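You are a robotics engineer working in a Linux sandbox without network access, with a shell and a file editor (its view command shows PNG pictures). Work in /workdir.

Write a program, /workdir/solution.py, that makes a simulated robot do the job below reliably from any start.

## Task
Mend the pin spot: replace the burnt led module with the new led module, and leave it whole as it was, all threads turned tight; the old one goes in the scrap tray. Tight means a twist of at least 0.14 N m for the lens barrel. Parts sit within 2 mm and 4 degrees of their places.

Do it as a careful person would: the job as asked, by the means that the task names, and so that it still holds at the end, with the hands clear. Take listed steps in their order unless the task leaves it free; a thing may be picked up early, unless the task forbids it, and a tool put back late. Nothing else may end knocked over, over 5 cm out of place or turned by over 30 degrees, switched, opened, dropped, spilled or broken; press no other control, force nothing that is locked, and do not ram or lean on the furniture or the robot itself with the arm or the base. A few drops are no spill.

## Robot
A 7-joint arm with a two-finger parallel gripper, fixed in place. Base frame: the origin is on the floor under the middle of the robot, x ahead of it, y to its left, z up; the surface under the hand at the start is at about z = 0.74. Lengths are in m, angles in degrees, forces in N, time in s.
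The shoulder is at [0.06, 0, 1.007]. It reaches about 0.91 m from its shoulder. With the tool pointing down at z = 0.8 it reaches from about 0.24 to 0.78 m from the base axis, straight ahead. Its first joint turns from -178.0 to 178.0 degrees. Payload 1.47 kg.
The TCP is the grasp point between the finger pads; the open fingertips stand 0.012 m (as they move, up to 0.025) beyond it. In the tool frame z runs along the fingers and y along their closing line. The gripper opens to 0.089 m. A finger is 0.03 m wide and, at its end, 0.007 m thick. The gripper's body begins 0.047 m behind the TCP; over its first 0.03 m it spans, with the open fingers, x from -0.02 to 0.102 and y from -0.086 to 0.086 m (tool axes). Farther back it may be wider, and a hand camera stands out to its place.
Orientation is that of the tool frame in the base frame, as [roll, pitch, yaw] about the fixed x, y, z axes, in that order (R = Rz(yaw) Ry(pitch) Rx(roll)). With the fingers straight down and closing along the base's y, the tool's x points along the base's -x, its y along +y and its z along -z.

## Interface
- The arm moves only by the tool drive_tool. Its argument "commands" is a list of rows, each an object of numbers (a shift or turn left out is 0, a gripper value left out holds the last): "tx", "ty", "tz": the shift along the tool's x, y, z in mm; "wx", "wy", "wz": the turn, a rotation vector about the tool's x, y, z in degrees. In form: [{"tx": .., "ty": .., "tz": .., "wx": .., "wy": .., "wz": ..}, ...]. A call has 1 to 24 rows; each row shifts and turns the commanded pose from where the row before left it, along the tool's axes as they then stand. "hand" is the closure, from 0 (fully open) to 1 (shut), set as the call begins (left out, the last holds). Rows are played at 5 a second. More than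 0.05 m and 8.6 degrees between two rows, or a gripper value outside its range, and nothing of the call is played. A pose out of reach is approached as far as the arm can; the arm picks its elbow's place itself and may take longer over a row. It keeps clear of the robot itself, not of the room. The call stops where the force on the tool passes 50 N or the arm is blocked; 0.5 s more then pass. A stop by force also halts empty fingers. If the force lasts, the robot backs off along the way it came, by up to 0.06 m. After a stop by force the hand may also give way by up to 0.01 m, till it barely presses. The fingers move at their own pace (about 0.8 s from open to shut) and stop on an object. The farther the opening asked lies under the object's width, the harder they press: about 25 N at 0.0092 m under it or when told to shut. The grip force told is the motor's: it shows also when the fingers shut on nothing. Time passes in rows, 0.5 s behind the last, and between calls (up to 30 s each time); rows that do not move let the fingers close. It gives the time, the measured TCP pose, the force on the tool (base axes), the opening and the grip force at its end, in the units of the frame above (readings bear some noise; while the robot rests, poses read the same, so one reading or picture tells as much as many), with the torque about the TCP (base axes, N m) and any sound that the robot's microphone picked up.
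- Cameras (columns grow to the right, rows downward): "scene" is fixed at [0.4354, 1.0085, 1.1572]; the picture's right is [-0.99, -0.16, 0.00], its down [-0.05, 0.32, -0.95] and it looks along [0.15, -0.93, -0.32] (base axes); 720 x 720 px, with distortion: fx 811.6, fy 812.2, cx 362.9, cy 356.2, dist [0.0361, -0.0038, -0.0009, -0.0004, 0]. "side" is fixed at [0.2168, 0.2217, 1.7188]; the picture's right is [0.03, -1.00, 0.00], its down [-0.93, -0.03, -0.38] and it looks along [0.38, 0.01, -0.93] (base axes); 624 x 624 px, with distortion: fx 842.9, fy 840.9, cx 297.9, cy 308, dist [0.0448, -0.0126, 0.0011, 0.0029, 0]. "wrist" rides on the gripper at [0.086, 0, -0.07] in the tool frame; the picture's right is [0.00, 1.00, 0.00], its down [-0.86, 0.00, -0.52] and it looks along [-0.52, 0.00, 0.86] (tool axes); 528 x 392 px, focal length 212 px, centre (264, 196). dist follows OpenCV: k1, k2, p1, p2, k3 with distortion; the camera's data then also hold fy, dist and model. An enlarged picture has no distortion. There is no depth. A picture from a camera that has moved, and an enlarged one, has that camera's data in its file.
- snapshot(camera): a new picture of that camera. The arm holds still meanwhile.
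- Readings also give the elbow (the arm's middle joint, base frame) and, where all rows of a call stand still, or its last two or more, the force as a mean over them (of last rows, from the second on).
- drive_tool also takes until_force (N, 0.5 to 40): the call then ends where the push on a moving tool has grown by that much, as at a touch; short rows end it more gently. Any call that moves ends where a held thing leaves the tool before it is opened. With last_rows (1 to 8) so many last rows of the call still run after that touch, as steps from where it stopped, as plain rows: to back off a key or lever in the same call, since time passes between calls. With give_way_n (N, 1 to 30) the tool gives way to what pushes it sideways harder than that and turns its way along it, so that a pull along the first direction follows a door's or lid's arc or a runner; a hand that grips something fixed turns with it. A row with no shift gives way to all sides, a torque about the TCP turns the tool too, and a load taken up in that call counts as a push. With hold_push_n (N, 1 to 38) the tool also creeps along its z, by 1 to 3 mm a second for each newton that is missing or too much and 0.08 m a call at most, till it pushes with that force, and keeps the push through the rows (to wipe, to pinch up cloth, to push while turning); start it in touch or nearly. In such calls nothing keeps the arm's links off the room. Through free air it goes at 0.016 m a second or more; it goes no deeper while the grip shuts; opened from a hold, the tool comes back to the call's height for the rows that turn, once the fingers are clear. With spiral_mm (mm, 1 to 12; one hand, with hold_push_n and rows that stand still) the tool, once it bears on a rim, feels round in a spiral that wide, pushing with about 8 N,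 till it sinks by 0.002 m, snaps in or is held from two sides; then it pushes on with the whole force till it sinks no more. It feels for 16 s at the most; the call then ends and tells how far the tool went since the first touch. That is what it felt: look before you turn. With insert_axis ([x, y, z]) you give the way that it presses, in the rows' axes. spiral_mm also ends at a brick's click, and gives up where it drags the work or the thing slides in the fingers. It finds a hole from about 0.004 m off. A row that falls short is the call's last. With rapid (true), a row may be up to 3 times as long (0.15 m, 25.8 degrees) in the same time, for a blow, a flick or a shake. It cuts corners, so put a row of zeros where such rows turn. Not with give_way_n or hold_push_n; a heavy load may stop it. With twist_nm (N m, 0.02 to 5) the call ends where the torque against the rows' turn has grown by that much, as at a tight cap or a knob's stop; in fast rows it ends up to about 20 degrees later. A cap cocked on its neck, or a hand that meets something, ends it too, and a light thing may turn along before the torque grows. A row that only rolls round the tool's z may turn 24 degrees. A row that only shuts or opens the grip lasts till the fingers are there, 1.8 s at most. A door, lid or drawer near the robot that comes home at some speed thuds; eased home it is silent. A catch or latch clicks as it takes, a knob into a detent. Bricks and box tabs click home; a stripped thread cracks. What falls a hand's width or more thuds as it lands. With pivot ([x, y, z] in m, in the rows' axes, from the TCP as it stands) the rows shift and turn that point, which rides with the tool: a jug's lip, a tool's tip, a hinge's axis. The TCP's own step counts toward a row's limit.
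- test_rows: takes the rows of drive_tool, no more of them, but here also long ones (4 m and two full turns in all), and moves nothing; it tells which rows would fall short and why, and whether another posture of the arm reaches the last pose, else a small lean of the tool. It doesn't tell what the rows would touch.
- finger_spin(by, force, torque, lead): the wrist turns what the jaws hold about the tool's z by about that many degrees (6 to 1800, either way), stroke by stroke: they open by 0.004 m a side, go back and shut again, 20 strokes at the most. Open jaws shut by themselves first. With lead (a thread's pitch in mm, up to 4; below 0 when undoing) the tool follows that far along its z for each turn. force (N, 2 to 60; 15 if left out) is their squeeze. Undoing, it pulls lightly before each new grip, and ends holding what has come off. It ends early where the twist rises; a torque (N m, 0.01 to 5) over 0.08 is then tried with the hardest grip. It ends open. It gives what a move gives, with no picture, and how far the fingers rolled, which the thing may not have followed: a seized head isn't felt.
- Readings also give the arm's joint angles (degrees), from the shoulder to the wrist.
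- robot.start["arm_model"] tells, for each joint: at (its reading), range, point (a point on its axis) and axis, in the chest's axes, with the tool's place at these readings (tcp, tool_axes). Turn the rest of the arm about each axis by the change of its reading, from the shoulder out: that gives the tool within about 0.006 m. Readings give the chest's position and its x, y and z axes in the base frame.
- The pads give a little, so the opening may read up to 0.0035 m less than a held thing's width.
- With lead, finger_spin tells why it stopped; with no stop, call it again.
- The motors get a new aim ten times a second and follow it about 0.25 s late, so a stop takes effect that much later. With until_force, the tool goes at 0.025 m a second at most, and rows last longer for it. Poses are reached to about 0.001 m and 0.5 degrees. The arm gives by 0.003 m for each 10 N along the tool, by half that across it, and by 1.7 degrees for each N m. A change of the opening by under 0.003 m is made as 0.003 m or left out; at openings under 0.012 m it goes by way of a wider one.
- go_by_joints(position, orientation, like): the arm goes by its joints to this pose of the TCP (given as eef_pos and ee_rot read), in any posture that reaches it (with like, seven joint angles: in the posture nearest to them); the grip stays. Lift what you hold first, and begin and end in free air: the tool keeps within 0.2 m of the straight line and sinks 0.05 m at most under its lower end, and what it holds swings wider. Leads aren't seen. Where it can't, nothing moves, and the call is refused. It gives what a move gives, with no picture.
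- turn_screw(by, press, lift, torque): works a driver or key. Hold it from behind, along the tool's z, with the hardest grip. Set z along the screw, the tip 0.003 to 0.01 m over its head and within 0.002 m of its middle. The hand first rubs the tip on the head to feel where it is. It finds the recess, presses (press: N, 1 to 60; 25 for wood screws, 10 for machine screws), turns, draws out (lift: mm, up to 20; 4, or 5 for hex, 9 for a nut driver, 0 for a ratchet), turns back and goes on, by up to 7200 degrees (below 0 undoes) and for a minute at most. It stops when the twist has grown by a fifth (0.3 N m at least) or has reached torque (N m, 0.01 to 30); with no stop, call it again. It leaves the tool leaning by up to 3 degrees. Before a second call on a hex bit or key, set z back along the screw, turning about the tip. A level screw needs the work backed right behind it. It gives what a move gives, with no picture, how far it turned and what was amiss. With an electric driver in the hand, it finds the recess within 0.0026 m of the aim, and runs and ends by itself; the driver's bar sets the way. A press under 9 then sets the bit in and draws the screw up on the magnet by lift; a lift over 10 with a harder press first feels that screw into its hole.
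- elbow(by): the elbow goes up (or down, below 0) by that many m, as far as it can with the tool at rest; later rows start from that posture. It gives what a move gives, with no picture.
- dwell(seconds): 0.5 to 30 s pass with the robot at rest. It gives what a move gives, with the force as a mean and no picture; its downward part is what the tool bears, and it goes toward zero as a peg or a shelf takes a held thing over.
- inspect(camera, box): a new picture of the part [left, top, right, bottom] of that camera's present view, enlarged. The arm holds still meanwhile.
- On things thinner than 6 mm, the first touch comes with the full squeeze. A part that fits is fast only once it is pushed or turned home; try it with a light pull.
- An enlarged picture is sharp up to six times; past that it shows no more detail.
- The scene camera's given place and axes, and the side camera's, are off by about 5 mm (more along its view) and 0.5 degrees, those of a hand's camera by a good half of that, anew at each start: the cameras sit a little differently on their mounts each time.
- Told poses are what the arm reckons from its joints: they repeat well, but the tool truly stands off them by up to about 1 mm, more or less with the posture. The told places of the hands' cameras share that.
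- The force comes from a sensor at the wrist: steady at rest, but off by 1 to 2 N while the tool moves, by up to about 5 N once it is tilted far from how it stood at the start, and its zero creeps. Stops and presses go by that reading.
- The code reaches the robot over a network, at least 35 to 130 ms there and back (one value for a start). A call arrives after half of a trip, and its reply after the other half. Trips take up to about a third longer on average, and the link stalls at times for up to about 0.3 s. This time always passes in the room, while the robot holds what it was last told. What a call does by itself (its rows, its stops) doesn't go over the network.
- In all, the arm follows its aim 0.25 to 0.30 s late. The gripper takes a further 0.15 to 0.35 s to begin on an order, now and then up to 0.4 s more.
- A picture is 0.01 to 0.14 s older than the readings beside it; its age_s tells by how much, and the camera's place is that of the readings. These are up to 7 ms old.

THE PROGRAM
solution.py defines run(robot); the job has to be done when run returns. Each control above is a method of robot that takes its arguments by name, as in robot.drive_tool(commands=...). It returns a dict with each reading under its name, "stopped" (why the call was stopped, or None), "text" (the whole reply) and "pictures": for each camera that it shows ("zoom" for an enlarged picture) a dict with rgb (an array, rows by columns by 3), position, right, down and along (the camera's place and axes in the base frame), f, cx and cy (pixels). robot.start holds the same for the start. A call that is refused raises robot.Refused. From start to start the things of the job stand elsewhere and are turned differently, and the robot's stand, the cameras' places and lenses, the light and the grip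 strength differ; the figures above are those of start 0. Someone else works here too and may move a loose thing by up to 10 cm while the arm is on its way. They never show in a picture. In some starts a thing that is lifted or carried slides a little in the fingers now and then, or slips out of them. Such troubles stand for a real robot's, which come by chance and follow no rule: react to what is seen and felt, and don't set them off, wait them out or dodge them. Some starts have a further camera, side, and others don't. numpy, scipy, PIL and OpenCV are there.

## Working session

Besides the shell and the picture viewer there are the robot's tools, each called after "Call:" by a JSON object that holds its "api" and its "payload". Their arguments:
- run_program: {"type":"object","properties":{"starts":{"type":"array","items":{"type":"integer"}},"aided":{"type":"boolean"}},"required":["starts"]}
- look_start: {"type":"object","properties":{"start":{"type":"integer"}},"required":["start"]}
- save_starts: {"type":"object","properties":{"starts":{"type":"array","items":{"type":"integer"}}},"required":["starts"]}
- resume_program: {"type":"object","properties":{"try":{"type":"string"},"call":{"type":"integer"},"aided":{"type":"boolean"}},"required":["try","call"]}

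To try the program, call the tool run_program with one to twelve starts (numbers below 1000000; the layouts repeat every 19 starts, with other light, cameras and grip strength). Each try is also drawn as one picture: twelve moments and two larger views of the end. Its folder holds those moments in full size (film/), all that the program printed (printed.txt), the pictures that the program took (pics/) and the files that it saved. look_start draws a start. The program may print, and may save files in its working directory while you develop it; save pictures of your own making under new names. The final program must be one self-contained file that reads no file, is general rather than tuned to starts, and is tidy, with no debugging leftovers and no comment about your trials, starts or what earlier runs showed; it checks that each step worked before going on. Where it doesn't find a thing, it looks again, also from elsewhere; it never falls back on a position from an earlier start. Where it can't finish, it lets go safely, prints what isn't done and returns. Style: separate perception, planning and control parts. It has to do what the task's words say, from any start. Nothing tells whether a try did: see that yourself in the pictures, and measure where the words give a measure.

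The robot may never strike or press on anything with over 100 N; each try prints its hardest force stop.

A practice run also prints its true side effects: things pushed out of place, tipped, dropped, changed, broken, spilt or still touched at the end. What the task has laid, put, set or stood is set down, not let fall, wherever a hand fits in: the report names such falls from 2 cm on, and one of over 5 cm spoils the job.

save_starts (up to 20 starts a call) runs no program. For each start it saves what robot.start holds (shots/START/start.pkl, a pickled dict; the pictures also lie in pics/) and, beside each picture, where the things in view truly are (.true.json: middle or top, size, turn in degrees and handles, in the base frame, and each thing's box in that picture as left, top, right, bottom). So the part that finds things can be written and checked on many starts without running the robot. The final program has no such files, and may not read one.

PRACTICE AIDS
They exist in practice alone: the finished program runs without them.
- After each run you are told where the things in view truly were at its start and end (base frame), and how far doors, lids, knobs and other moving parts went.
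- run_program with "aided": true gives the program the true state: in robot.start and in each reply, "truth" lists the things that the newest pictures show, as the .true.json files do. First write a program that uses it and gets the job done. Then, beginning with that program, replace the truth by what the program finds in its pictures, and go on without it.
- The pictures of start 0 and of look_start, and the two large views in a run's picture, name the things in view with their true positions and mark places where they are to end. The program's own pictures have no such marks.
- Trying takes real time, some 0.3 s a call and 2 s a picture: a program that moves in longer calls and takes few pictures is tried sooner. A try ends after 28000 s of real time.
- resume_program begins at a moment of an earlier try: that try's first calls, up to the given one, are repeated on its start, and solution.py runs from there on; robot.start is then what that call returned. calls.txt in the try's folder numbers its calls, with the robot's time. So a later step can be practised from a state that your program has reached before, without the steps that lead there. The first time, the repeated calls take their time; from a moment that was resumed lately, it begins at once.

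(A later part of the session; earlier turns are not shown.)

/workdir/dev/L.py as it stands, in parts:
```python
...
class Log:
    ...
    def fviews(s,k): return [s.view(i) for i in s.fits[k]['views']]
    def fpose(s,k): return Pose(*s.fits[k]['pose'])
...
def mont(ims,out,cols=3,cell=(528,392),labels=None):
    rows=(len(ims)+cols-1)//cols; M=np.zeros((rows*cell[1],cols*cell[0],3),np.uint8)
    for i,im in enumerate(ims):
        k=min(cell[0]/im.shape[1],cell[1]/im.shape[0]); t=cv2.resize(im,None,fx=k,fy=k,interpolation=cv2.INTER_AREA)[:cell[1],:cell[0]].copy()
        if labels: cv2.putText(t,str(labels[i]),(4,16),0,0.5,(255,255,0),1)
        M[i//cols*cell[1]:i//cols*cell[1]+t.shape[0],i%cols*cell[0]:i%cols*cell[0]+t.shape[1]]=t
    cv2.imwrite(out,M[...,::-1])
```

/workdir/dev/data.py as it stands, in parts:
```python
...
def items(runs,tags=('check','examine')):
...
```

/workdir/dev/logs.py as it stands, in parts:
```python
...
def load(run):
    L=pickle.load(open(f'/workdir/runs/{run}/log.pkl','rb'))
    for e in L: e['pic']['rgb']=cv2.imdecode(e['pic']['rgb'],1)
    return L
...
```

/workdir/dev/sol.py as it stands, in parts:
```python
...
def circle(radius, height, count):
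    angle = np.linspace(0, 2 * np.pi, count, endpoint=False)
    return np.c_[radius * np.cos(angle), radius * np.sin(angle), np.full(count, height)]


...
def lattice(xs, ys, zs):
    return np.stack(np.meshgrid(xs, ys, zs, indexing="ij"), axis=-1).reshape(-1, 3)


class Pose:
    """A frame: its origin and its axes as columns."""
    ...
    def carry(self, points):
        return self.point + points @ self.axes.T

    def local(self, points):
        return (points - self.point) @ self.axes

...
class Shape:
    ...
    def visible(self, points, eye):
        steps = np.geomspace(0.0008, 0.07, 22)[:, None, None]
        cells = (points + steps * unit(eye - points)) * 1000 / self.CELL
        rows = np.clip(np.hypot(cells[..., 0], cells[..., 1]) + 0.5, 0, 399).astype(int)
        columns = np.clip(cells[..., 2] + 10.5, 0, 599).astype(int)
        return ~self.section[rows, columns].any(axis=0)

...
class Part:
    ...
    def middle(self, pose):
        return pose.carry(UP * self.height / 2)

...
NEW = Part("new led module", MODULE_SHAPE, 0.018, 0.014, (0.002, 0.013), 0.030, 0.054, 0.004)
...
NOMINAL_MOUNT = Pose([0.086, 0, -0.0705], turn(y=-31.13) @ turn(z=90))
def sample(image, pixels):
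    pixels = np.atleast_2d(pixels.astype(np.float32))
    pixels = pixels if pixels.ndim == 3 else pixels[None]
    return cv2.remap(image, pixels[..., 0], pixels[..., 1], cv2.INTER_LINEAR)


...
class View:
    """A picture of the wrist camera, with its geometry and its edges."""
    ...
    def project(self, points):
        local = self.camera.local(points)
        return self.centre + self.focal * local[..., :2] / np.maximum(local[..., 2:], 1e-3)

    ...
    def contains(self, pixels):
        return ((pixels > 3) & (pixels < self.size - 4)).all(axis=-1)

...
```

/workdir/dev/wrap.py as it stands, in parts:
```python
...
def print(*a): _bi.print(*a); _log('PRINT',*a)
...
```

```bash
cd /workdir; sed -n 900,1500p dev/sol.py
```

```text
    def nudge(self):
        """Presses down lightly and gives way sideways, so that a part slides off a chamfer."""
        self.play([{"tz": 0.0}] * 6, hold_push_n=5, give_way_n=1)
        self.aim = self.pose

    def spiral(self):
        """Feels round for the hole while the held part bears on its rim."""
        self.play([{"tz": 0.0}] * 3, hold_push_n=6, spiral_mm=3)
        self.aim = self.pose

    @staticmethod
    def closure(opening):
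        return float(np.clip(1 - opening / FULL_OPENING, 0, 1))

    def set_fingers(self, opening):
        self.play([{"tz": 0.0}], hand=self.closure(opening))

    def grip(self, part):
        self.set_fingers(2 * part.radius - 0.02)
        if not self.holds(part):
            raise Setback(f"the fingers did not close on the {part.name}")

    def holds(self, part):
        return self.squeeze > 5 and -0.0045 < self.opening - 2 * part.radius < 0.003

    def overview(self):
        self.wide_view = View(self.robot.snapshot(camera="wrist")["pictures"]["wrist"], self.pose, self.mount)
        return self.wide_view

    def close_up(self, point, size):
        """An enlarged picture, size high, of the point."""
        wide = self.wide_view or self.overview()
        x, y, depth = (self.pose @ self.mount).local(point)
        half = wide.size / 2 * min(1.0, wide.focal * size / depth / wide.size[1])
        middle = np.clip(wide.centre + wide.focal * np.array([x, y]) / depth, half, wide.size - half)
        box = [int(edge) for edge in np.r_[middle - half, middle + half]]
        return View(self.robot.inspect(camera="wrist", box=box)["pictures"]["zoom"], self.pose, self.mount)


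# ======================================================================================
# The job
# ======================================================================================

class StackChanged(Exception):
    """The lamp no longer holds the part that was put in last."""


class Job:
    ATTEMPTS = 9
    OVERVIEWS = [((0.45, 0.0, 1.11), 160), ((0.57, 0.24, 1.09), 150)]
    MORE_OVERVIEWS = [((0.4, 0.42, 1.08), 140), ((0.36, 0.1, 1.1), 20), ((0.42, -0.25, 1.08), 150),
                      ((0.64, 0.0, 1.08), 160)]

    def __init__(self, robot):
        self.arm = Arm(robot)
        self.scene = Scene(table=0.74)
        self.load = None        # the part in the fingers
        self.held = None        # its pose in the tool frame
        self.last_seen = {}     # where each part was when it was last seen or held

    # ---- moving and looking

    def travel(self, goal, opening=None, margin=0.015):
        """Goes to the goal, or as low over it as is clear."""
        arm = self.arm
        if is_steep(goal) != is_steep(arm.aim):
            steep = goal if is_steep(goal) else arm.aim
            self.follow_route(Pose(steep.point + 0.05 * UP, tool_axes(yaw_of(steep))), opening, margin)
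        if arm.twisted and not (self.load or is_steep(goal)):
            point, spin = self.OVERVIEWS[0]
            self.follow_route(Pose(point, tool_axes(0.5 * yaw_of(arm.aim))), None, 0.03)
            arm.unfold(point, spin)
        self.follow_route(goal, opening, margin)

    def follow_route(self, goal, opening, margin):
        arm = self.arm
        body = hand_points(arm.opening)
        options = {}
        if self.load:
            body = np.vstack([body, self.held.carry(self.load.shape.hull)])
        elif opening is not None:
            body = np.vstack([body, hand_points(opening)])
            options["hand"] = arm.closure(opening)
        route = Planner(self.scene).route(arm.aim, goal, body, margin) if self.scene.lamp else [goal]
        arm.glide(route, step=0.03 if self.load else 0.045, **options)

    def survey(self, thorough=False):
        """Looks over the table; from more places if asked to, or if the lamp or tray is hidden."""
        views = []
        for places in (self.OVERVIEWS, self.MORE_OVERVIEWS):
            for point, spin in places:
                self.travel(Pose(point, tool_axes(heading(point) + spin)), FULL_OPENING, margin=0.03)
                views.append(self.arm.overview())
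            if not (thorough and places is self.OVERVIEWS) and self.scene.update(views):
                return
        raise Failure("the pin spot and the scrap tray are not both in sight")

    def look_at(self, point, height, size, yaw):
        """A close-up of the point, with the TCP that high over it."""
        self.travel(Planner(self.scene).viewpoint(point + height * UP, yaw), FULL_OPENING)
        return self.arm.close_up(point, size)

    def touch_table(self):
        """Measures the table's height with the fingertips."""
        scene, opening = self.scene, 0.02
        spot, _ = Planner(scene).free_spot(NEW, Pose(NEW.grip * UP, turn(x=180)), scene.lamp.point, HOME_YAW)
        self.travel(Planner(scene).viewpoint(spot + 0.05 * UP, HOME_YAW), opening)
        if not self.arm.feel(-0.06, force=3, step=0.0015):
            raise Failure("the table is not where it should be")
        rise = self.arm.pose.point[2] - fingertip(opening) - 0.0003 - scene.table
        self.arm.glide([self.arm.aim.raised(0.03)])
        scene.table += rise
        scene.lamp = scene.lamp.raised(rise)
        scene.parts = {part: pose.raised(rise) for part, pose in scene.parts.items()}

    def calibrate(self):
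        """Finds the camera's true place on the hand by looking at the barrel from several sides."""
        scene = self.scene
        for _ in range(3):
            barrel = scene.parts[BARREL]
            top = barrel.carry(BARREL.height * UP)
            base = heading(top)
            views = [self.look_at(top, height, size, base + spin) for height, size, spin in
                     ((0.11, 0.12, 110), (0.045, 0.1, 160), (0.045, 0.1, 110), (0.045, 0.1, 40),
                      (0.045, 0.1, -20))]
            result = calibrate_mount(views, barrel)
            if result:
                self.arm.mount = result[0]
                scene.move_lamp(result[1].point)
                return
            self.survey()
        raise Failure("the lens barrel is not seen clearly")

    def check(self, part, guess, reach):
        """The part's pose if a close look finds it near the guess and the same way up, or None."""
        middle = part.middle(guess)
        size = max(0.07, 1.3 * np.hypot(2 * part.radius, part.height)) + 2 * reach
        view = self.look_at(middle, 0.045 + part.height / 2, size, HOME_YAW)
        flipped = guess @ Pose(part.height * UP, turn(y=180))
        guesses = [guess.raised(height) for height in (0, -0.004, 0.004)] + [flipped]
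        pose = find_part([view], part, guesses, reach)
        return pose if pose and pose.axis @ guess.axis > 0.97 else None

    def examine(self, part, point):
        """The part's pose if it lies near the point, any way up, or None."""
        views = [self.look_at(point + 0.02 * UP, 0.1, 0.15, heading(point) + spin) for spin in (150, 30)]
        guesses = [part.resting(point, axes) for axes in all_attitudes()]
        return find_part(views, part, guesses, 0.04, keep=10)

    def locate(self, part):
        """Finds the part: where it should be, or else wherever it may have got to."""
        scene = self.scene
        known = scene.parts.get(part)
        pose = self.check(part, known, 0.012) if known and known.tilt < 20 else None
        if pose is None:
            scene.parts.pop(part, None)
            pose = self.search(part, known)
        scene.note(part, pose)
        self.last_seen[part] = part.middle(pose)
        return pose

    def search(self, part, known):
        scene = self.scene
        if known:
            scene.parts[part] = known
            pose = self.examine(part, part.middle(known) * [1, 1, 0]
                                + UP * known.carry(part.shape.hull)[:, 2].min())
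            del scene.parts[part]
            if pose:
                return pose
            self.survey()
        for thorough in (False, True):
            if thorough:
                self.survey(thorough)
            for point in self.hiding_places(part, thorough):
                pose = None if part in self.last_seen else self.check(part, Pose(point), 0.015)
                pose = pose or self.examine(part, point)
                if pose and scene.admits(part, pose):
                    return pose
        raise Failure(f"the {part.name} is nowhere to be seen")

    def hiding_places(self, part, thorough):
        scene = self.scene
        places = [point for point in scene.strays() if 0.2 < apart(point, SHOULDER) < 0.82][:6 if thorough else 2]
        if part in self.last_seen:
            below = self.last_seen[part] * [1, 1, 0] + scene.table * UP
            if apart(below, scene.lamp.point) < 0.07:
                places.insert(0, scene.seat(part).point)
            places.append(below)
        if thorough:
            places += [scene.tray.point, *scene.lamp.carry(circle(0.065, 0, 6))]
        return places

    def look_at_load(self):
        """Measures how the part sits in the fingers."""
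        part, arm = self.load, self.arm
        guess = arm.pose @ self.held
        view = arm.close_up(part.middle(guess), max(0.085, 1.45 * np.hypot(2 * part.radius, part.height)))
        guesses = [arm.pose @ Pose(slide * UP, turn(y=angle)) @ self.held
                   for angle in (0, -4, 4, -9, 9, -16, 16) for slide in (0, 0.006)]
        fit = fit_shape([view], part.shape, guesses, 0.008)
        if not arm.holds(part):
            raise Slipped(f"the {part.name} slipped out of the fingers")
        if fit.quality < 0.4:
            return False
        self.held = arm.pose.inverse() @ fit.pose
        return True

    # ---- handling one part

    def pick(self, part, pose):
        arm = self.arm
        tool, opening = Planner(self.scene, without=part).grasp(part, pose, HOME_YAW)
        self.travel(tool, opening, margin=0.006)
        arm.drive([tool], step=0.005, until_force=5)
        if arm.pose.point[2] - tool.point[2] > 0.0025:
            raise Setback(f"the fingers met something on their way to the {part.name}")
        arm.grip(part)
        self.load, self.held = part, arm.pose.inverse() @ pose
        del self.scene.parts[part]
        if arm.feel(0.012, force=6, step=0.003) and (arm.feel(0.008, force=6) or arm.force[2] < -6):
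            self.release()
            raise Setback(f"the {part.name} is stuck")

    def release(self):
        """Opens the fingers, notes where the part stays and draws the hand up."""
        part, arm = self.load, self.arm
        pose = arm.pose @ self.held
        arm.set_fingers(2 * part.radius + 0.011)
        self.load = None
        self.scene.parts[part] = pose
        self.last_seen[part] = part.middle(pose)
        top = pose.carry(part.shape.hull)[:, 2].max()
        tips = arm.pose.carry(hand_points(arm.opening))[:, 2].min()
        arm.glide([arm.aim.raised(max(0, top - tips) + 0.01)], step=0.015)

    def approach(self, tool, point, size):
        """Stops short of the tool pose, where the camera sees the point past the load."""
        back = -0.055 * unit(tool.axes[:, 0] * [1, 1, 0])
        over = max(0.0, point[2] + 0.015 - (tool @ self.held).carry(self.load.shape.hull)[:, 2].min())
        goal = tool.shifted(back).raised(over)
        self.travel(goal if reachable(goal) else tool.raised(over + 0.06), margin=0.012)
        return self.arm.close_up(point, size)

    def set_down(self, point, tool, ground_mask):
        """Sets the load down on the point, once that is seen to be the ground expected there."""
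        part, arm = self.load, self.arm
        if tool.tilt > 170:
            view = self.approach(tool, point, 0.09)
            ground = point + np.vstack([circle(radius, 0, 16) for radius in (0.008, 0.016, 0.024)])
            if view.read(ground_mask(view), ground).mean() < 0.75:
                raise Setback(f"the place for the {part.name} is not as it was")
        self.travel(tool, margin=0.01)
        wished = tool @ self.held
        if self.look_at_load():
            level = Rotation.align_vectors([wished.axis], [(tool @ self.held).axis])[0].as_matrix()
            levelled = part.resting(point, level @ tool.axes @ self.held.axes) @ self.held.inverse()
            if np.isfinite(Planner(self.scene).cost(levelled, 2 * part.radius + 0.011, 0)):
                tool = levelled
                self.travel(tool, margin=0.008)
        arm.feel(tool.point[2] - arm.aim.point[2] - 0.008, force=3)
        if arm.pose.point[2] - tool.point[2] > 0.01:
            raise Setback(f"the {part.name} met something on its way down")
        self.release()

    def park(self):
        """Sets the load down on a bare spot, as nearly upright as the grasp allows."""
        scene = self.scene
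        point, tool = Planner(scene).free_spot(self.load, self.held, self.arm.pose.point, yaw_of(self.arm.aim))
        self.set_down(point, tool, lambda view: view.table_mask(scene.table_colour))

    def scrap(self):
        """Sets the load down in the tray."""
        planner = Planner(self.scene)
        point = self.scene.tray.point + TRAY_FLOOR * UP
        options = [planner.placing(self.load, self.held, point, tilt, pitch, HOME_YAW)
                   for tilt, pitch in resting_pitches(self.held.axis) if tilt != 90]
        cost, tool = min(options, key=lambda option: option[0], default=(np.inf, None))
        if np.isinf(cost):
            self.park()
        else:
            self.set_down(point, tool, View.tray_mask)

    def seating_pose(self):
        """The tool pose that puts the load on its seat, or None if it is held too crooked."""
        part = self.load
        tilt, pitch = (resting_pitches(self.held.axis) or [(90, 0)])[0]
        if tilt != 0 or abs(pitch) > 7:
            return None
        return Planner(self.scene).placing(part, self.held, self.scene.seat(part).point, 0, pitch, HOME_YAW)[1]

    def sight_lamp(self, tool):
        """Measures the lamp's place on the way to it; tells whether it looks as it should."""
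        scene, part = self.scene, self.load
        view = self.approach(tool, scene.seat(part).point + part.entry * UP, 0.095)
        point = find_lamp(view, scene.stack(), scene.lamp.point)
        if point is None:
            return False
        # Parts have some play in their seats, so they mark the axis less well than the body.
        if not scene.stack() or apart(point, scene.lamp.point) > 0.0015:
            scene.move_lamp(point)
        return True

    def insert(self):
        """Puts the load on its seat in the lamp; one that is held askew is set down instead."""
        part, arm = self.load, self.arm
        tool = self.seating_pose()
        if tool is None:
            return self.park()
        if not self.sight_lamp(tool):
            self.survey()
            tool = self.seating_pose()
            if tool is None or not self.sight_lamp(tool):
                self.park()
                raise StackChanged
        self.travel(self.seating_pose().raised(part.entry), margin=0.008)
        tool = self.seating_pose() if self.look_at_load() else None
        if tool is None:
            return self.park()
        arm.glide([tool.raised(max(part.entry + 0.004, arm.aim.point[2] - tool.point[2]))])
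        arm.glide([tool.raised(part.entry + 0.002)], step=0.004)

        def gap():
            return arm.pose.point[2] - tool.point[2]

        for _ in range(3):
            arm.feel(-gap() - 0.003, step=0.003 if gap() > 0.01 else 0.0015)
            before = gap()
            if before > 0.0012:
                arm.nudge()
            if gap() < 0.0015:
                return self.release()
            if gap() > max(0.0025, before - 0.001):
                arm.spiral()
        if gap() < 0.0025:
            return self.release()
        arm.feel(part.entry + 0.01 - gap(), force=8)
        raise Setback(f"the {part.name} did not go into its seat")

    def recover(self, trouble):
        """Frees the hand after a setback and looks over the table again."""
        arm = self.arm
        print(f"Trying again: {trouble}.")
        if self.load and not arm.holds(self.load):
            self.last_seen[self.load] = self.load.middle(arm.pose @ self.held)
            self.load = None
            arm.drive([], pause=8)
        if not self.load:
            arm.set_fingers(min(FULL_OPENING, arm.opening + 0.03))
        arm.feel(0.03, force=8, step=0.005)
        self.survey()

    def persist(self, step, aim):
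        """Repeats the step until it gives a result, recovering from setbacks."""
        trouble = None
        for _ in range(self.ATTEMPTS):
            try:
                if trouble:
                    self.recover(trouble)
                    trouble = None
                result = step()
                if result:
                    return result
            except Setback as setback:
                trouble = setback
        raise Failure(f"could not {aim}" + (f" ({trouble})" if trouble else ""))

    def bring(self, part, deliver, arrived):
        """Takes the part and delivers it, until a look shows that it has arrived."""

        def step():
            if not self.load:
                pose = self.locate(part)
                if arrived(part, pose):
                    return True
                self.pick(part, pose)
            deliver()
            return False

        self.survey()
        self.persist(step, f"move the {part.name}")

    def is_parked(self, part, pose):
        return pose.tilt < 5 and pose.point[2] < self.scene.table + 0.003

    def is_scrapped(self, part, pose):
        middle = part.middle(pose)
        view = self.arm.close_up(middle, 0.12)
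        floor = middle * [1, 1, 0] + circle(part.radius + 0.006, self.scene.table + TRAY_FLOOR, 32)
        return middle[2] < self.scene.table + TRAY_HEIGHT and view.read(view.tray_mask(), floor).mean() > 0.5

    def is_seated(self, part, pose):
        seat = self.scene.seat(part).point
        return pose.tilt < 3 and apart(pose.point, seat) < 0.0018 and pose.point[2] - seat[2] < 0.0017

    def is_home(self, barrel):
        return barrel.tilt < 3 and barrel.point[2] - self.scene.table < TIGHT_SEAT + 0.0015

    # ---- the thread

    def take_barrel(self, pose, yaw):
        """Lowers the open fingers round the barrel."""
        tool = Pose(pose.carry(BARREL.grip * UP), tool_axes(yaw))
        self.travel(tool, 2 * BARREL.radius + 0.014, margin=0.006)
        if self.arm.drive([tool], step=0.005, until_force=5):
            raise Setback("the fingers met something on their way to the lens barrel")
        return tool

    def turn_barrel(self, tool, yaw, **options):
        """Grips the barrel and turns it to that yaw along its thread; tells whether it stopped."""
        self.arm.grip(BARREL)
        rise = THREAD_LEAD * (yaw - yaw_of(tool)) / 360
        return self.arm.drive([Pose(tool.point + rise * UP, tool_axes(yaw))], **options)

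    def turn_back(self, tool, yaw):
        """Opens the fingers and turns them to that yaw, at the height they have reached."""
        tool = Pose(np.r_[tool.point[:2], self.arm.aim.point[2]], tool_axes(yaw))
        self.arm.drive([self.arm.aim, tool], sweep=20, pause=5, hand=self.arm.closure(2 * BARREL.radius + 0.012))
        return tool

    def leave_barrel(self):
        self.arm.set_fingers(2 * BARREL.radius + 0.014)
        self.arm.glide([self.arm.aim.raised(0.05)], step=0.02)

    def unscrew(self):
        """Turns the barrel until a light pull lifts it, and leaves it standing on its thread."""
        arm = self.arm
        pose = self.locate(BARREL)
        low, high = Planner(self.scene, without=BARREL).stroke(pose.carry(BARREL.grip * UP))
        tool = self.take_barrel(pose, low)
        for stroke in range(int(6 * 360 / (high - low))):
            self.turn_barrel(tool, high, sweep=20)
            if arm.aim.point[2] - BARREL.grip > self.scene.seat(BARREL).point[2] - 0.001:
                rest, start = arm.aim, arm.pose.point[2]
                arm.drive([rest.raised(0.003)], step=0.0015, rest=1)
                free = arm.force[2] > -4 and arm.pose.point[2] - start > 0.0018
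                arm.drive([rest])
                if free:
                    self.leave_barrel()
                    self.scene.parts[BARREL] = self.scene.seat(BARREL)
                    return True
            tool = self.turn_back(tool, low)
        raise Setback("the lens barrel does not come off its thread")

    def screw_tight(self):
        """Screws the barrel down until it is snug and then tightens it."""
        pose = self.locate(BARREL)
        low, high = Planner(self.scene, without=BARREL).stroke(pose.carry(BARREL.grip * UP))
        tool = self.take_barrel(pose, high)
        for _ in range(int(5 * 360 / (high - low))):
            snug = self.turn_barrel(tool, low, sweep=15, twist_nm=0.12)
            tool = self.turn_back(tool, high)
            if snug:
                if self.tighten(tool):
                    self.leave_barrel()
                    self.scene.parts[BARREL] = Pose(self.scene.lamp.point).raised(TIGHT_SEAT)
                    return True
                tool = self.turn_back(tool, high)
        raise Setback("the lens barrel does not get tight")

    def tighten(self, tool):
        """Turns on in small steps; tells whether the twist reached a safe margin over tight."""
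        arm = self.arm
        arm.grip(BARREL)
        idle = arm.torque[2]
        for angle in np.arange(1.5, 45, 1.5):
            arm.drive([Pose(tool.point, tool_axes(yaw_of(tool) - angle))], rest=1)
            if arm.torque[2] - idle > 2 * TIGHT_TWIST:
                return True
        return False

    # ---- the whole

    def get_ready(self):
        self.arm.unfold(*self.OVERVIEWS[0])
        self.survey()
        self.touch_table()
        self.calibrate()
        self.persist(lambda: self.locate(NEW), "find the new led module")

    def take_apart(self):
        self.persist(self.unscrew, "unscrew the lens barrel")
        for part in (BARREL, LENS, CUP):
            self.bring(part, self.park, self.is_parked)

    def put_together(self):
        order, done = (NEW, CUP, LENS, BARREL), 0
        for _ in range(3 * len(order)):
            try:
                self.bring(order[done], self.insert, self.is_seated)
                done += 1
            except StackChanged:
                done = max(0, done - 1)
            if done == len(order):
                return
        raise Failure("the parts do not stay in the lamp")

    def scrap_burnt_module(self):
        self.bring(BURNT, self.scrap, self.is_scrapped)

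    def close_lamp(self):
        """Screws the barrel tight; if that does not bring it home, it is undone and set anew."""
        for attempt in range(3):
            if attempt:
                self.persist(self.unscrew, "unscrew the lens barrel")
                self.bring(BARREL, self.insert, self.is_seated)
            self.persist(self.screw_tight, "tighten the lens barrel")
            if self.is_home(self.persist(lambda: self.locate(BARREL), "find the lens barrel")):
                return
        raise Failure("the lens barrel gets tight before it is home")

    def withdraw(self):
        """Sets down whatever is still held and takes the hand clear."""
        arm = self.arm
        try:
            if self.load and arm.holds(self.load):
                try:
                    self.park()
                except Setback:
                    arm.feel(self.scene.table - arm.aim.point[2], force=3)
            self.load = None
            arm.set_fingers(min(FULL_OPENING, arm.opening + 0.015))
            arm.feel(0.04, force=8, step=0.005)
            point, spin = self.OVERVIEWS[0]
            self.travel(Pose(point, tool_axes(heading(point) + spin)), FULL_OPENING, margin=0.03)
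        except (Setback, arm.robot.Refused) as trouble:
            print(f"The hand could not be taken clear: {trouble}.")

    def steps(self):
        return [("find the things", self.get_ready),
                ("take the pin spot apart", self.take_apart),
                ("put the burnt led module in the scrap tray", self.scrap_burnt_module),
                ("fit the new led module, the cup, the lens and the barrel", self.put_together),
                ("screw the lens barrel tight", self.close_lamp),
                ("see that the burnt led module is still in the tray", self.scrap_burnt_module)]


def run(robot):
    job = Job(robot)
    steps = job.steps()
    try:
        while steps:
            steps[0][1]()
            steps.pop(0)
        print("The pin spot is mended and the burnt led module is in the scrap tray.")
    except (Failure, Setback, robot.Refused) as trouble:
        print(f"Stopped: {trouble}. Not done: {'; '.join(name for name, _ in steps)}.")
    job.withdraw()
```

```bash
cd /workdir/dev; cat L.py; cat wrap.py; cat drop.py; cat build.sh; cat summ.py; cat ev.py; cat ed.py; ls ../shots | tr '\n' ' '; ls ../shots/100 ../shots/100/pics; ls ../runs | tail -15
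```

```text
import pickle, sys, cv2, numpy as np
sys.path.insert(0,'/workdir/dev')
import sol
from sol import *
np.set_printoptions(suppress=True,precision=4,linewidth=220)
class Log:
    def __init__(s,run):
        import glob
        d=glob.glob(f'/workdir/runs/{run}*')[0]
        s.d=pickle.load(open(d+'/log.pkl','rb')); s.fits=s.d['fits']; s._v={}
    def view(s,i):
        if i not in s._v:
            v=s.d['views'][i]; p=dict(v['pic']); p['rgb']=cv2.imdecode(p['rgb'],1)
            V=View(p,Pose(*v['tool']),Pose(*v['mount'])); V.raw=p['rgb']; V.truth=v['truth']; V.tag=v['tag']; s._v[i]=V
        return s._v[i]
    def fviews(s,k): return [s.view(i) for i in s.fits[k]['views']]
    def fpose(s,k): return Pose(*s.fits[k]['pose'])
    def guesses(s,k): return [Pose(*g) for g in s.fits[k]['guesses']]
def draw(view,shape=None,pose=None,col=(255,0,0),im=None,z=2):
    if im is None: im=cv2.resize(view.raw,None,fx=z,fy=z,interpolation=cv2.INTER_CUBIC)
    if shape is not None:
        _,px,_=view.outline(shape,pose)
        for u,v in px: cv2.circle(im,(int((u+.5)*z),int((v+.5)*z)),1,col,-1)
    return im
def mont(ims,out,cols=3,cell=(528,392),labels=None):
    rows=(len(ims)+cols-1)//cols; M=np.zeros((rows*cell[1],cols*cell[0],3),np.uint8)
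    for i,im in enumerate(ims):
        k=min(cell[0]/im.shape[1],cell[1]/im.shape[0]); t=cv2.resize(im,None,fx=k,fy=k,interpolation=cv2.INTER_AREA)[:cell[1],:cell[0]].copy()
        if labels: cv2.putText(t,str(labels[i]),(4,16),0,0.5,(255,255,0),1)
        M[i//cols*cell[1]:i//cols*cell[1]+t.shape[0],i%cols*cell[0]:i%cols*cell[0]+t.shape[1]]=t
    cv2.imwrite(out,M[...,::-1])


# ---------------- development wrapper (logging only) ----------------
import pickle as _pk, sys as _sys, time as _time, traceback as _tb, builtins as _bi
_OUT=open('trace.txt','w',buffering=1); _VIEWS=[]; _FITS=[]; _T={}
np.set_printoptions(suppress=True,precision=4,linewidth=220)
def _log(*a): _bi.print(*a,file=_OUT)
def print(*a): _bi.print(*a); _log('PRINT',*a)
def _who():
    f=_sys._getframe(2); o=[]
    while f:
        if f.f_code.co_qualname.startswith('Job.') and f.f_code.co_name not in('persist','step','<lambda>','bring'): o.append(f.f_code.co_name)
        f=f.f_back
    return '<'.join(o[:3])
class _Proxy:
    def __init__(s,r): s._r=r; s.start=r.start; s.Refused=r.Refused; s.n=0
    def __getattr__(s,name):
        def call(**k):
            s.n+=1; r=getattr(s._r,name)(**k)
            if 'eef_pos' in r:
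                known=('time','eef_pos','ee_rot','ft_force','ft_torque','gripper_width','gripper_force','joint angles','elbow','chest','joints allow','mean force','stopped in')
                extra=[l[:160] for l in r['text'].split('\n') if not l.startswith(known)]
                o={a:(round(b,2) if isinstance(b,float) else b) for a,b in k.items() if a not in('commands','like','position','orientation')}
                _log(s.n,_who(),len(k.get('commands',[])),o or '',r['time'],r['eef_pos'],r['ee_rot'],'F',r['ft_force'],'Tz',r['ft_torque'][2],'w',r['gripper_width'],r['gripper_force'],(r['stopped'] or '')[:70],extra or '','J',r['joint angles'])
            for t in r.get('truth',[]) or []:
                if 'centre' in t:
                    o=_T.get(t['name'])
                    if o is None or o['centre']!=t['centre'] or o['tilt']!=t['tilt']: _log('      TRUE',t['name'],t['centre'],'foot',t['foot_top_z'][0],'yaw',t['yaw'],'tilt',t['tilt'])
                    _T[t['name']]=t
            return r
        return call
_vi=View.__init__
def _init(self,picture,tool,mount):
    _vi(self,picture,tool,mount); self.id=len(_VIEWS)
    p=dict(picture); p['rgb']=cv2.imencode('.png',np.asarray(p['rgb']))[1]
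    _VIEWS.append(dict(pic=p,tool=(tool.point,tool.axes),mount=(mount.point,mount.axes),tag=_who(),truth=dict(_T)))
View.__init__=_init
_fs=fit_shape
def fit_shape(views,shape,guesses,reach,freedoms=5,keep=4):
    f=_fs(views,shape,guesses,reach,freedoms,keep)
    name={id(v):k for k,v in globals().items() if isinstance(v,Shape)}.get(id(shape),'STACK')
    _FITS.append(dict(views=[v.id for v in views],shape=name,raw=(shape.profiles,shape.rings,shape.walls),guesses=[(g.point,g.axes) for g in guesses],reach=reach,freedoms=freedoms,keep=keep,pose=(f.pose.point,f.pose.axes),q=f.quality,tag=_who()))
    _log('   FIT',len(_FITS)-1,_who(),name,'q %.2f'%f.quality,f.pose.point,'tilt %.1f'%f.pose.tilt,'off',np.round((f.pose.point-guesses[0].point)*1000,1),'rel',np.round(views[-1].tool.local(f.pose.point)*1000,1))
    return f
_up=Scene.update; _MAPS=[]
def _update(self,views):
    ok=_up(self,views)
    if ok:
        _log('   MAP',len(_MAPS),'lamp',self.lamp.point,'tray',self.tray.point,'parts',[p.name.split()[0] for p in self.parts],'strays',np.round(self.strays(),3)[:5,:2].tolist() if self.strays() else [])
        _MAPS.append(dict(views=[v.id for v in views],clutter=np.packbits(self.clutter)))
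    else: _log('   MAP failed')
    return ok
Scene.update=_update
_run=run
def run(robot):
    t=_time.process_time()
    try: globals().get('_main',_run)(_Proxy(robot))
    except Exception: _log(_tb.format_exc()); _bi.print(_tb.format_exc()[-700:])
    finally: _log('cpu',_time.process_time()-t); _pk.dump(dict(views=_VIEWS,fits=_FITS,maps=_MAPS),open('log.pkl','wb'))

class _Dropper:
    RATE=0.022; MOST=3
    def __init__(s,r):
        s._r=r; s.start=r.start; s.Refused=r.Refused; s.count=0; s.job=None
        s.rng=np.random.default_rng(int(np.asarray(r.start['pictures']['wrist']['rgb']).sum()))
    def __getattr__(s,n): return getattr(s._r,n)
    def drive_tool(s,commands,**k):
        part=s.job.load
        if part and not k and s.count<s.MOST and len(commands)>2 and s.rng.random()<s.RATE*len(commands):
            s.count+=1; i=int(s.rng.integers(1,len(commands)-1))
            _log('INJECT drop',part.name,'row',i,'of',len(commands))
            s._r.drive_tool(commands=commands[:i])
            s._r.drive_tool(commands=commands[i:i+4],hand=Arm.closure(2*part.radius+0.006))
            r=dict(s._r.drive_tool(commands=[{'tz':0.0}]*4))
            r['stopped']='the held thing left the tool'
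            return r
        return s._r.drive_tool(commands=commands,**k)
def _main(robot):
    d=_Dropper(robot); init=Job.__init__
    def _i(self,r): init(self,r); d.job=self
    Job.__init__=_i
    _run(d)
#!/bin/bash
cd /workdir; cat dev/sol.py $@ > solution.py; python -c "import ast;ast.parse(open('solution.py').read())"
import sys,glob,re,os
import numpy as np
for d in sorted(glob.glob(f'/workdir/runs/{sys.argv[1]}_*'),key=lambda s:int(s.split('start')[1])):
    T=open(d+'/trace.txt').read().split('\n')
    tw=[float(re.search(r'Tz (\S+)',l).group(1)) for l in T if ' tighten<' in l]
    q={}
    for l in T:
        m=re.match(r'\s+FIT \d+ (\w+)\S* (\w+) q (\S+)',l)
        if m: q.setdefault(m.group(1),[]).append(float(m.group(3)))
    sl=q.get('sight_lamp',[])
    ex=[re.search(r"\['.*'\]",l).group(0)[:90] for l in T if re.match(r'\d+ ',l) and re.search(r"\['.*'\]",l)]
    print(os.path.basename(d),'twist max %.2f n%d'%(max(tw or [0]),len(tw)),'nudge',sum('give_way_n' in l for l in T),'spiral',sum('spiral_mm' in l for l in T),
      'exam',len(q.get('examine',[])),'minq',{k[:8]:min(v) for k,v in q.items() if k not in('sight_lamp','examine')},'maps',sum(l.strip().startswith('MAP') for l in T),[l[6:60] for l in T if l.startswith('PRINT') and 'mended' not in l],set(ex) or '', 'TB' if any('Traceback' in l for l in T) else '')
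import sys,glob,re,os
for d in sorted(glob.glob(f'/workdir/runs/{sys.argv[1]}*'),key=lambda s:int(s.split('start')[1])):
    T=open(d+'/trace.txt').read().split('\n'); print('==',os.path.basename(d))
    last={}
    for i,l in enumerate(T):
        m=re.match(r'\s+TRUE (.*?) \[(.*)\] foot (\S+) yaw (\S+) tilt (\S+)',l)
        if m: last[m.group(1)]=(m.group(2),m.group(5))
        if l.startswith('INJECT'):
            name=re.match(r'INJECT drop (.*) row',l).group(1); at=last.get(name); land=None; n=0
            for x in T[i+1:]:
                m=re.match(r'\s+TRUE (.*?) \[(.*)\] foot (\S+) yaw (\S+) tilt (\S+)',x)
                if m and m.group(1)==name:
                    n+=1; land=(m.group(2),m.group(5))
                    if n==1: at=land
                if ' pick<' in x or '<pick' in x: break
            print('  line',i+1,name,'from',at,'->',land)
def edit(*pairs,f='/workdir/dev/sol.py'):
    s=open(f).read()
    for a,b in zip(pairs[::2],pairs[1::2]):
        assert s.count(a)==1,(s.count(a),a)
        s=s.replace(a,b)
    open(f,'w').write(s)
0 1 10 100 101 102 103 104 105 106 107 108 109 11 110 111 112 113 114 115 116 117 118 119 12 120 121 122 123 124 125 126 127 128 129 13 130 131 132 133 134 135 136 137 138 139 14 140 141 142 143 144 145 146 147 148 149 15 150 151 152 153 154 155 156 157 158 16 17 18 2 28 3 4 5 6 7 8 9 ../shots/100:
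pics
start.pkl

../shots/100/pics:
000_scene.json
000_scene.png
000_scene.true.json
000_side.json
000_side.png
000_side.true.json
000_wrist.json
000_wrist.png
000_wrist.true.json
016_start20
016_start21
016_start8
017_start14
018_start14
019_start22
019_start23
019_start25
019_start26
019_start27
019_start28
019_start29
019_start30
019_start31
019_start32
```

```bash
cd /workdir/dev; cat > _g.py <<'E'
import pickle,glob,json,numpy as np,cv2
from sol import *
np.set_printoptions(suppress=True,precision=2,linewidth=200)
rows=[];ims=[]
for d in sorted(glob.glob('/workdir/shots/*'),key=lambda s:int(s.split('/')[-1])):
    n=int(d.split('/')[-1]); s=pickle.load(open(d+'/start.pkl','rb'))
    p=s['pictures']['wrist']
    tool=Pose(s['eef_pos'],Rotation.from_euler('xyz',s['ee_rot'],degrees=True).as_matrix())
    v=View(p,tool,NOMINAL_MOUNT)
    near=lattice(np.arange(0.35,0.7,0.01),np.arange(-0.3,0.2,0.01),0.74)
    px=v.project(near); px=px[v.contains(px)]
    c=np.median(sample(v.rgb,px)[0],axis=0)
    rows.append((np.log(c[2]/c[0]),np.log(c[1]/np.sqrt(c[0]*c[2])),n,c,v.grain)); ims.append((np.log(c[2]/c[0]),n,np.asarray(p['rgb'])))
rows.sort(key=lambda r:r[0])
for r in rows[:8]+rows[-8:]: print('%.2f %.2f'%r[:2],r[2],r[3],'%.3f'%r[4])
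a=np.array([r[:2] for r in rows]); print(a.mean(0),a.std(0),a.min(0),a.max(0))
b=sorted(rows,key=lambda r:r[3].sum()); print([(r[2],int(r[3].mean())) for r in b[:5]+b[-5:]])
b=sorted(rows,key=lambda r:r[4]); print([(r[2],round(r[4],3)) for r in b[:5]+b[-5:]])
ims.sort(key=lambda r:r[0])
from L import mont
sel=ims[:4]+ims[-4:]
mont([i[2] for i in sel],'/workdir/v/cast.png',cols=4,cell=(396,294),labels=[i[1] for i in sel])
E
python _g.py
```

```text
0.17 -0.03 28 [130.99 138.66 155.98] 0.050
0.34 0.01 1 [ 90.42 108.56 126.93] 0.043
0.36 0.02 134 [121.61 147.99 173.69] 0.063
0.37 0.03 139 [110.2  136.58 159.16] 0.073
0.37 0.04 8 [113.35 142.12 164.66] 0.044
0.39 0.03 126 [123.33 154.96 182.21] 0.059
0.41 0.02 11 [125.04 155.73 188.07] 0.056
0.42 0.02 155 [122.31 152.96 185.65] 0.049
0.54 0.05 113 [102.97 141.2  175.86] 0.046
0.54 0.03 101 [115.26 155.98 197.6 ] 0.045
0.54 0.04 156 [104.45 143.05 180.08] 0.070
0.55 0.04 114 [ 98.4  135.13 170.82] 0.074
0.55 0.04 133 [118.59 162.62 206.49] 0.055
0.57 0.03 107 [114.3  156.8  201.54] 0.048
0.57 0.04 123 [ 95.61 132.79 169.6 ] 0.049
0.59 0.05 129 [107.88 151.78 194.32] 0.059
[0.47 0.03] [0.06 0.01] [ 0.17 -0.03] [0.59 0.06]
[(1, 108), (135, 111), (121, 120), (100, 126), (136, 127), (2, 171), (9, 172), (111, 173), (104, 173), (119, 179)]
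[(120, 0.043), (1, 0.043), (16, 0.044), (8, 0.044), (109, 0.044), (139, 0.073), (111, 0.073), (114, 0.074), (154, 0.075), (112, 0.078)]
```

View /workdir/v/cast.png

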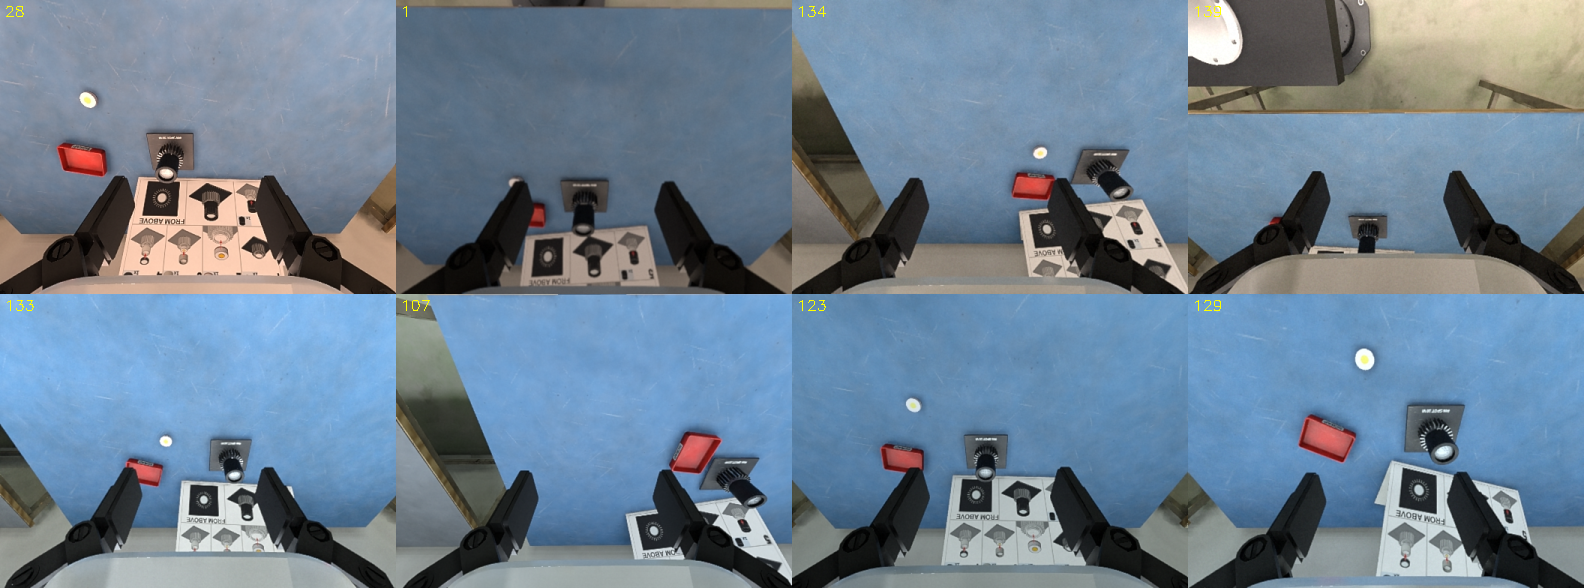

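```bash
cd /workdir/dev; cat data.py; cat > _g.py <<'E'
import glob,os
from L import *
def colour(views,part,pose):
    points = np.vstack([circle(part.radius, np.mean(part.wall), 24), circle(0.9 * part.radius, part.wall[1] + 0.0013, 24)])
    colours = []
    for view in views:
        seen = points[part.shape.visible(points, pose.local(view.camera.point))]
        colours.extend(sample(view.rgb, view.project(pose.carry(seen)))[0])
    return np.median(colours, axis=0)
for d in sorted(glob.glob('/workdir/runs/01[569]_*')):
    try: l=Log(os.path.basename(d))
    except Exception as e: continue
    v=l.view(0)
    near = lattice(np.arange(0.35, 0.7, 0.01), np.arange(-0.3, 0.5, 0.01), 0.74)
    tc=np.median(sample(v.rgb, v.project(near))[0], axis=0); bl=np.log(tc[2]/tc[0])
    out={}
    for k,f in enumerate(l.fits):
        if f['shape']=='MODULE_SHAPE' and f['q']>0.62 and ('check' in f['tag'] or 'examine' in f['tag']):
            vs=l.fviews(k); p=l.fpose(k); t=vs[-1].truth
            name=min([n for n in t if 'module' in n],key=lambda n:np.linalg.norm(np.array(t[n]['centre'])-NEW.middle(p)))
            c=colour(vs,NEW,p); out.setdefault(name.split()[0],[]).append(np.log(c[0]/c[2]))
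    print(os.path.basename(d),'blue %.2f'%bl,{k:'%.2f..%.2f | rel %.2f..%.2f'%(min(x),max(x),min(x)+bl,max(x)+bl) for k,x in out.items()})
E
python _g.py
```

```text
from L import *
import glob,os
H=dict(module=.014,cup=.026,lens=.020,barrel=.056)
P=dict(module=NEW,cup=CUP,lens=LENS,barrel=BARREL)
WRONG={('016_start17',14),('016_start17',16)}
def items(runs,tags=('check','examine')):
  for r in runs:
    for d in sorted(glob.glob(f'/workdir/runs/{r}*')):
        run=os.path.basename(d); l=Log.__new__(Log); l.d=pickle.load(open(d+'/log.pkl','rb')); l.fits=l.d['fits']; l._v={}
        for k,f in enumerate(l.fits):
            if f['q']<0.6 or f['tag'].startswith(('calib','look_at_load','sight')): continue
            r=np.array(f['raw'][0][0]); R,h=r[:,0].max(),np.ptp(r[:,1])
            name='barrel' if R>26 else 'module' if R<19 else 'cup' if h>24 else 'lens'
            pose=l.fpose(k)
            if f['shape']=='STACK' or (run,k) in WRONG: pose=pose@Pose(H[name]*UP,turn(y=180))
            yield run,k,name,l.fviews(k),pose,f['tag']
def flip(part,pose): return pose@Pose(part.height*UP,turn(y=180))
015_start18 blue 0.49 {'new': '-0.02..-0.02 | rel 0.47..0.47', 'burnt': '0.48..0.58 | rel 0.97..1.07'}
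015_start3 blue 0.50 {'new': '-0.02..-0.01 | rel 0.48..0.49', 'burnt': '0.50..0.54 | rel 1.00..1.04'}
015_start4 blue 0.43 {'new': '0.02..0.03 | rel 0.46..0.46', 'burnt': '0.59..0.62 | rel 1.03..1.05'}
015_start5 blue 0.42 {'new': '0.05..0.05 | rel 0.47..0.48', 'burnt': '0.58..0.61 | rel 1.00..1.03'}
015_start7 blue 0.47 {'new': '-0.00..0.00 | rel 0.47..0.47', 'burnt': '0.44..0.58 | rel 0.91..1.05'}
015_start9 blue 0.49 {'new': '-0.00..-0.00 | rel 0.49..0.49', 'burnt': '0.41..0.56 | rel 0.90..1.05'}
016_start10 blue 0.44 {'new': '0.00..0.02 | rel 0.45..0.46', 'burnt': '0.52..0.59 | rel 0.96..1.04'}
016_start11 blue 0.43 {'new': '-0.00..0.04 | rel 0.43..0.47', 'burnt': '0.55..0.63 | rel 0.98..1.06'}
016_start13 blue 0.49 {'new': '-0.02..-0.02 | rel 0.47..0.47', 'burnt': '0.47..0.50 | rel 0.96..0.99'}
016_start14 blue 0.47 {'new': '-0.00..0.01 | rel 0.47..0.47', 'burnt': '0.55..0.57 | rel 1.02..1.03'}
016_start15 blue 0.53 {'new': '-0.04..-0.03 | rel 0.49..0.50', 'burnt': '0.47..0.48 | rel 1.00..1.02'}
016_start16 blue 0.47 {'new': '0.01..0.02 | rel 0.49..0.49', 'burnt': '0.53..0.56 | rel 1.00..1.03'}
016_start17 blue 0.54 {'new': '-0.07..-0.07 | rel 0.47..0.47', 'burnt': '0.43..0.46 | rel 0.97..1.00'}
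016_start19 blue 0.41 {'new': '0.04..0.05 | rel 0.45..0.46', 'burnt': '0.52..0.68 | rel 0.93..1.09'}
016_start2 blue 0.49 {'new': '0.00..0.00 | rel 0.49..0.49', 'burnt': '0.48..0.52 | rel 0.96..1.01'}
016_start20 blue 0.55 {'new': '-0.08..-0.07 | rel 0.47..0.48', 'burnt': '0.48..0.50 | rel 1.03..1.05'}
016_start21 blue 0.45 {'new': '0.03..0.03 | rel 0.48..0.48', 'burnt': '0.54..0.56 | rel 0.99..1.01'}
016_start8 blue 0.38 {'new': '0.08..0.08 | rel 0.46..0.47', 'burnt': '0.63..0.67 | rel 1.01..1.05'}
019_start22 blue 0.48 {'new': '-0.02..-0.01 | rel 0.47..0.47', 'burnt': '0.50..0.58 | rel 0.98..1.07'}
019_start23 blue 0.42 {'new': '0.03..0.04 | rel 0.45..0.46', 'burnt': '0.54..0.58 | rel 0.97..1.01'}
019_start25 blue 0.41 {'new': '0.04..0.04 | rel 0.45..0.45', 'burnt': '0.55..0.56 | rel 0.96..0.97'}
019_start26 blue 0.46 {'new': '-0.08..0.01 | rel 0.38..0.48', 'burnt': '0.45..0.53 | rel 0.91..0.99'}
019_start27 blue 0.50 {'new': '-0.02..-0.02 | rel 0.47..0.48', 'burnt': '0.49..0.55 | rel 0.99..1.05'}
019_start28 blue 0.18 {'new': '0.13..0.20 | rel 0.31..0.38', 'burnt': '0.85..0.91 | rel 1.03..1.09'}
019_start29 blue 0.49 {'new': '-0.00..-0.00 | rel 0.49..0.49', 'burnt': '0.46..0.54 | rel 0.96..1.03'}
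019_start30 blue 0.50 {'new': '-0.03..-0.03 | rel 0.47..0.47', 'burnt': '0.43..0.50 | rel 0.92..1.00'}
019_start31 blue 0.45 {'new': '-0.00..0.01 | rel 0.45..0.45', 'burnt': '0.48..0.51 | rel 0.93..0.96'}
019_start32 blue 0.53 {'new': '-0.03..-0.02 | rel 0.50..0.51', 'burnt': '0.49..0.50 | rel 1.01..1.02'}
```

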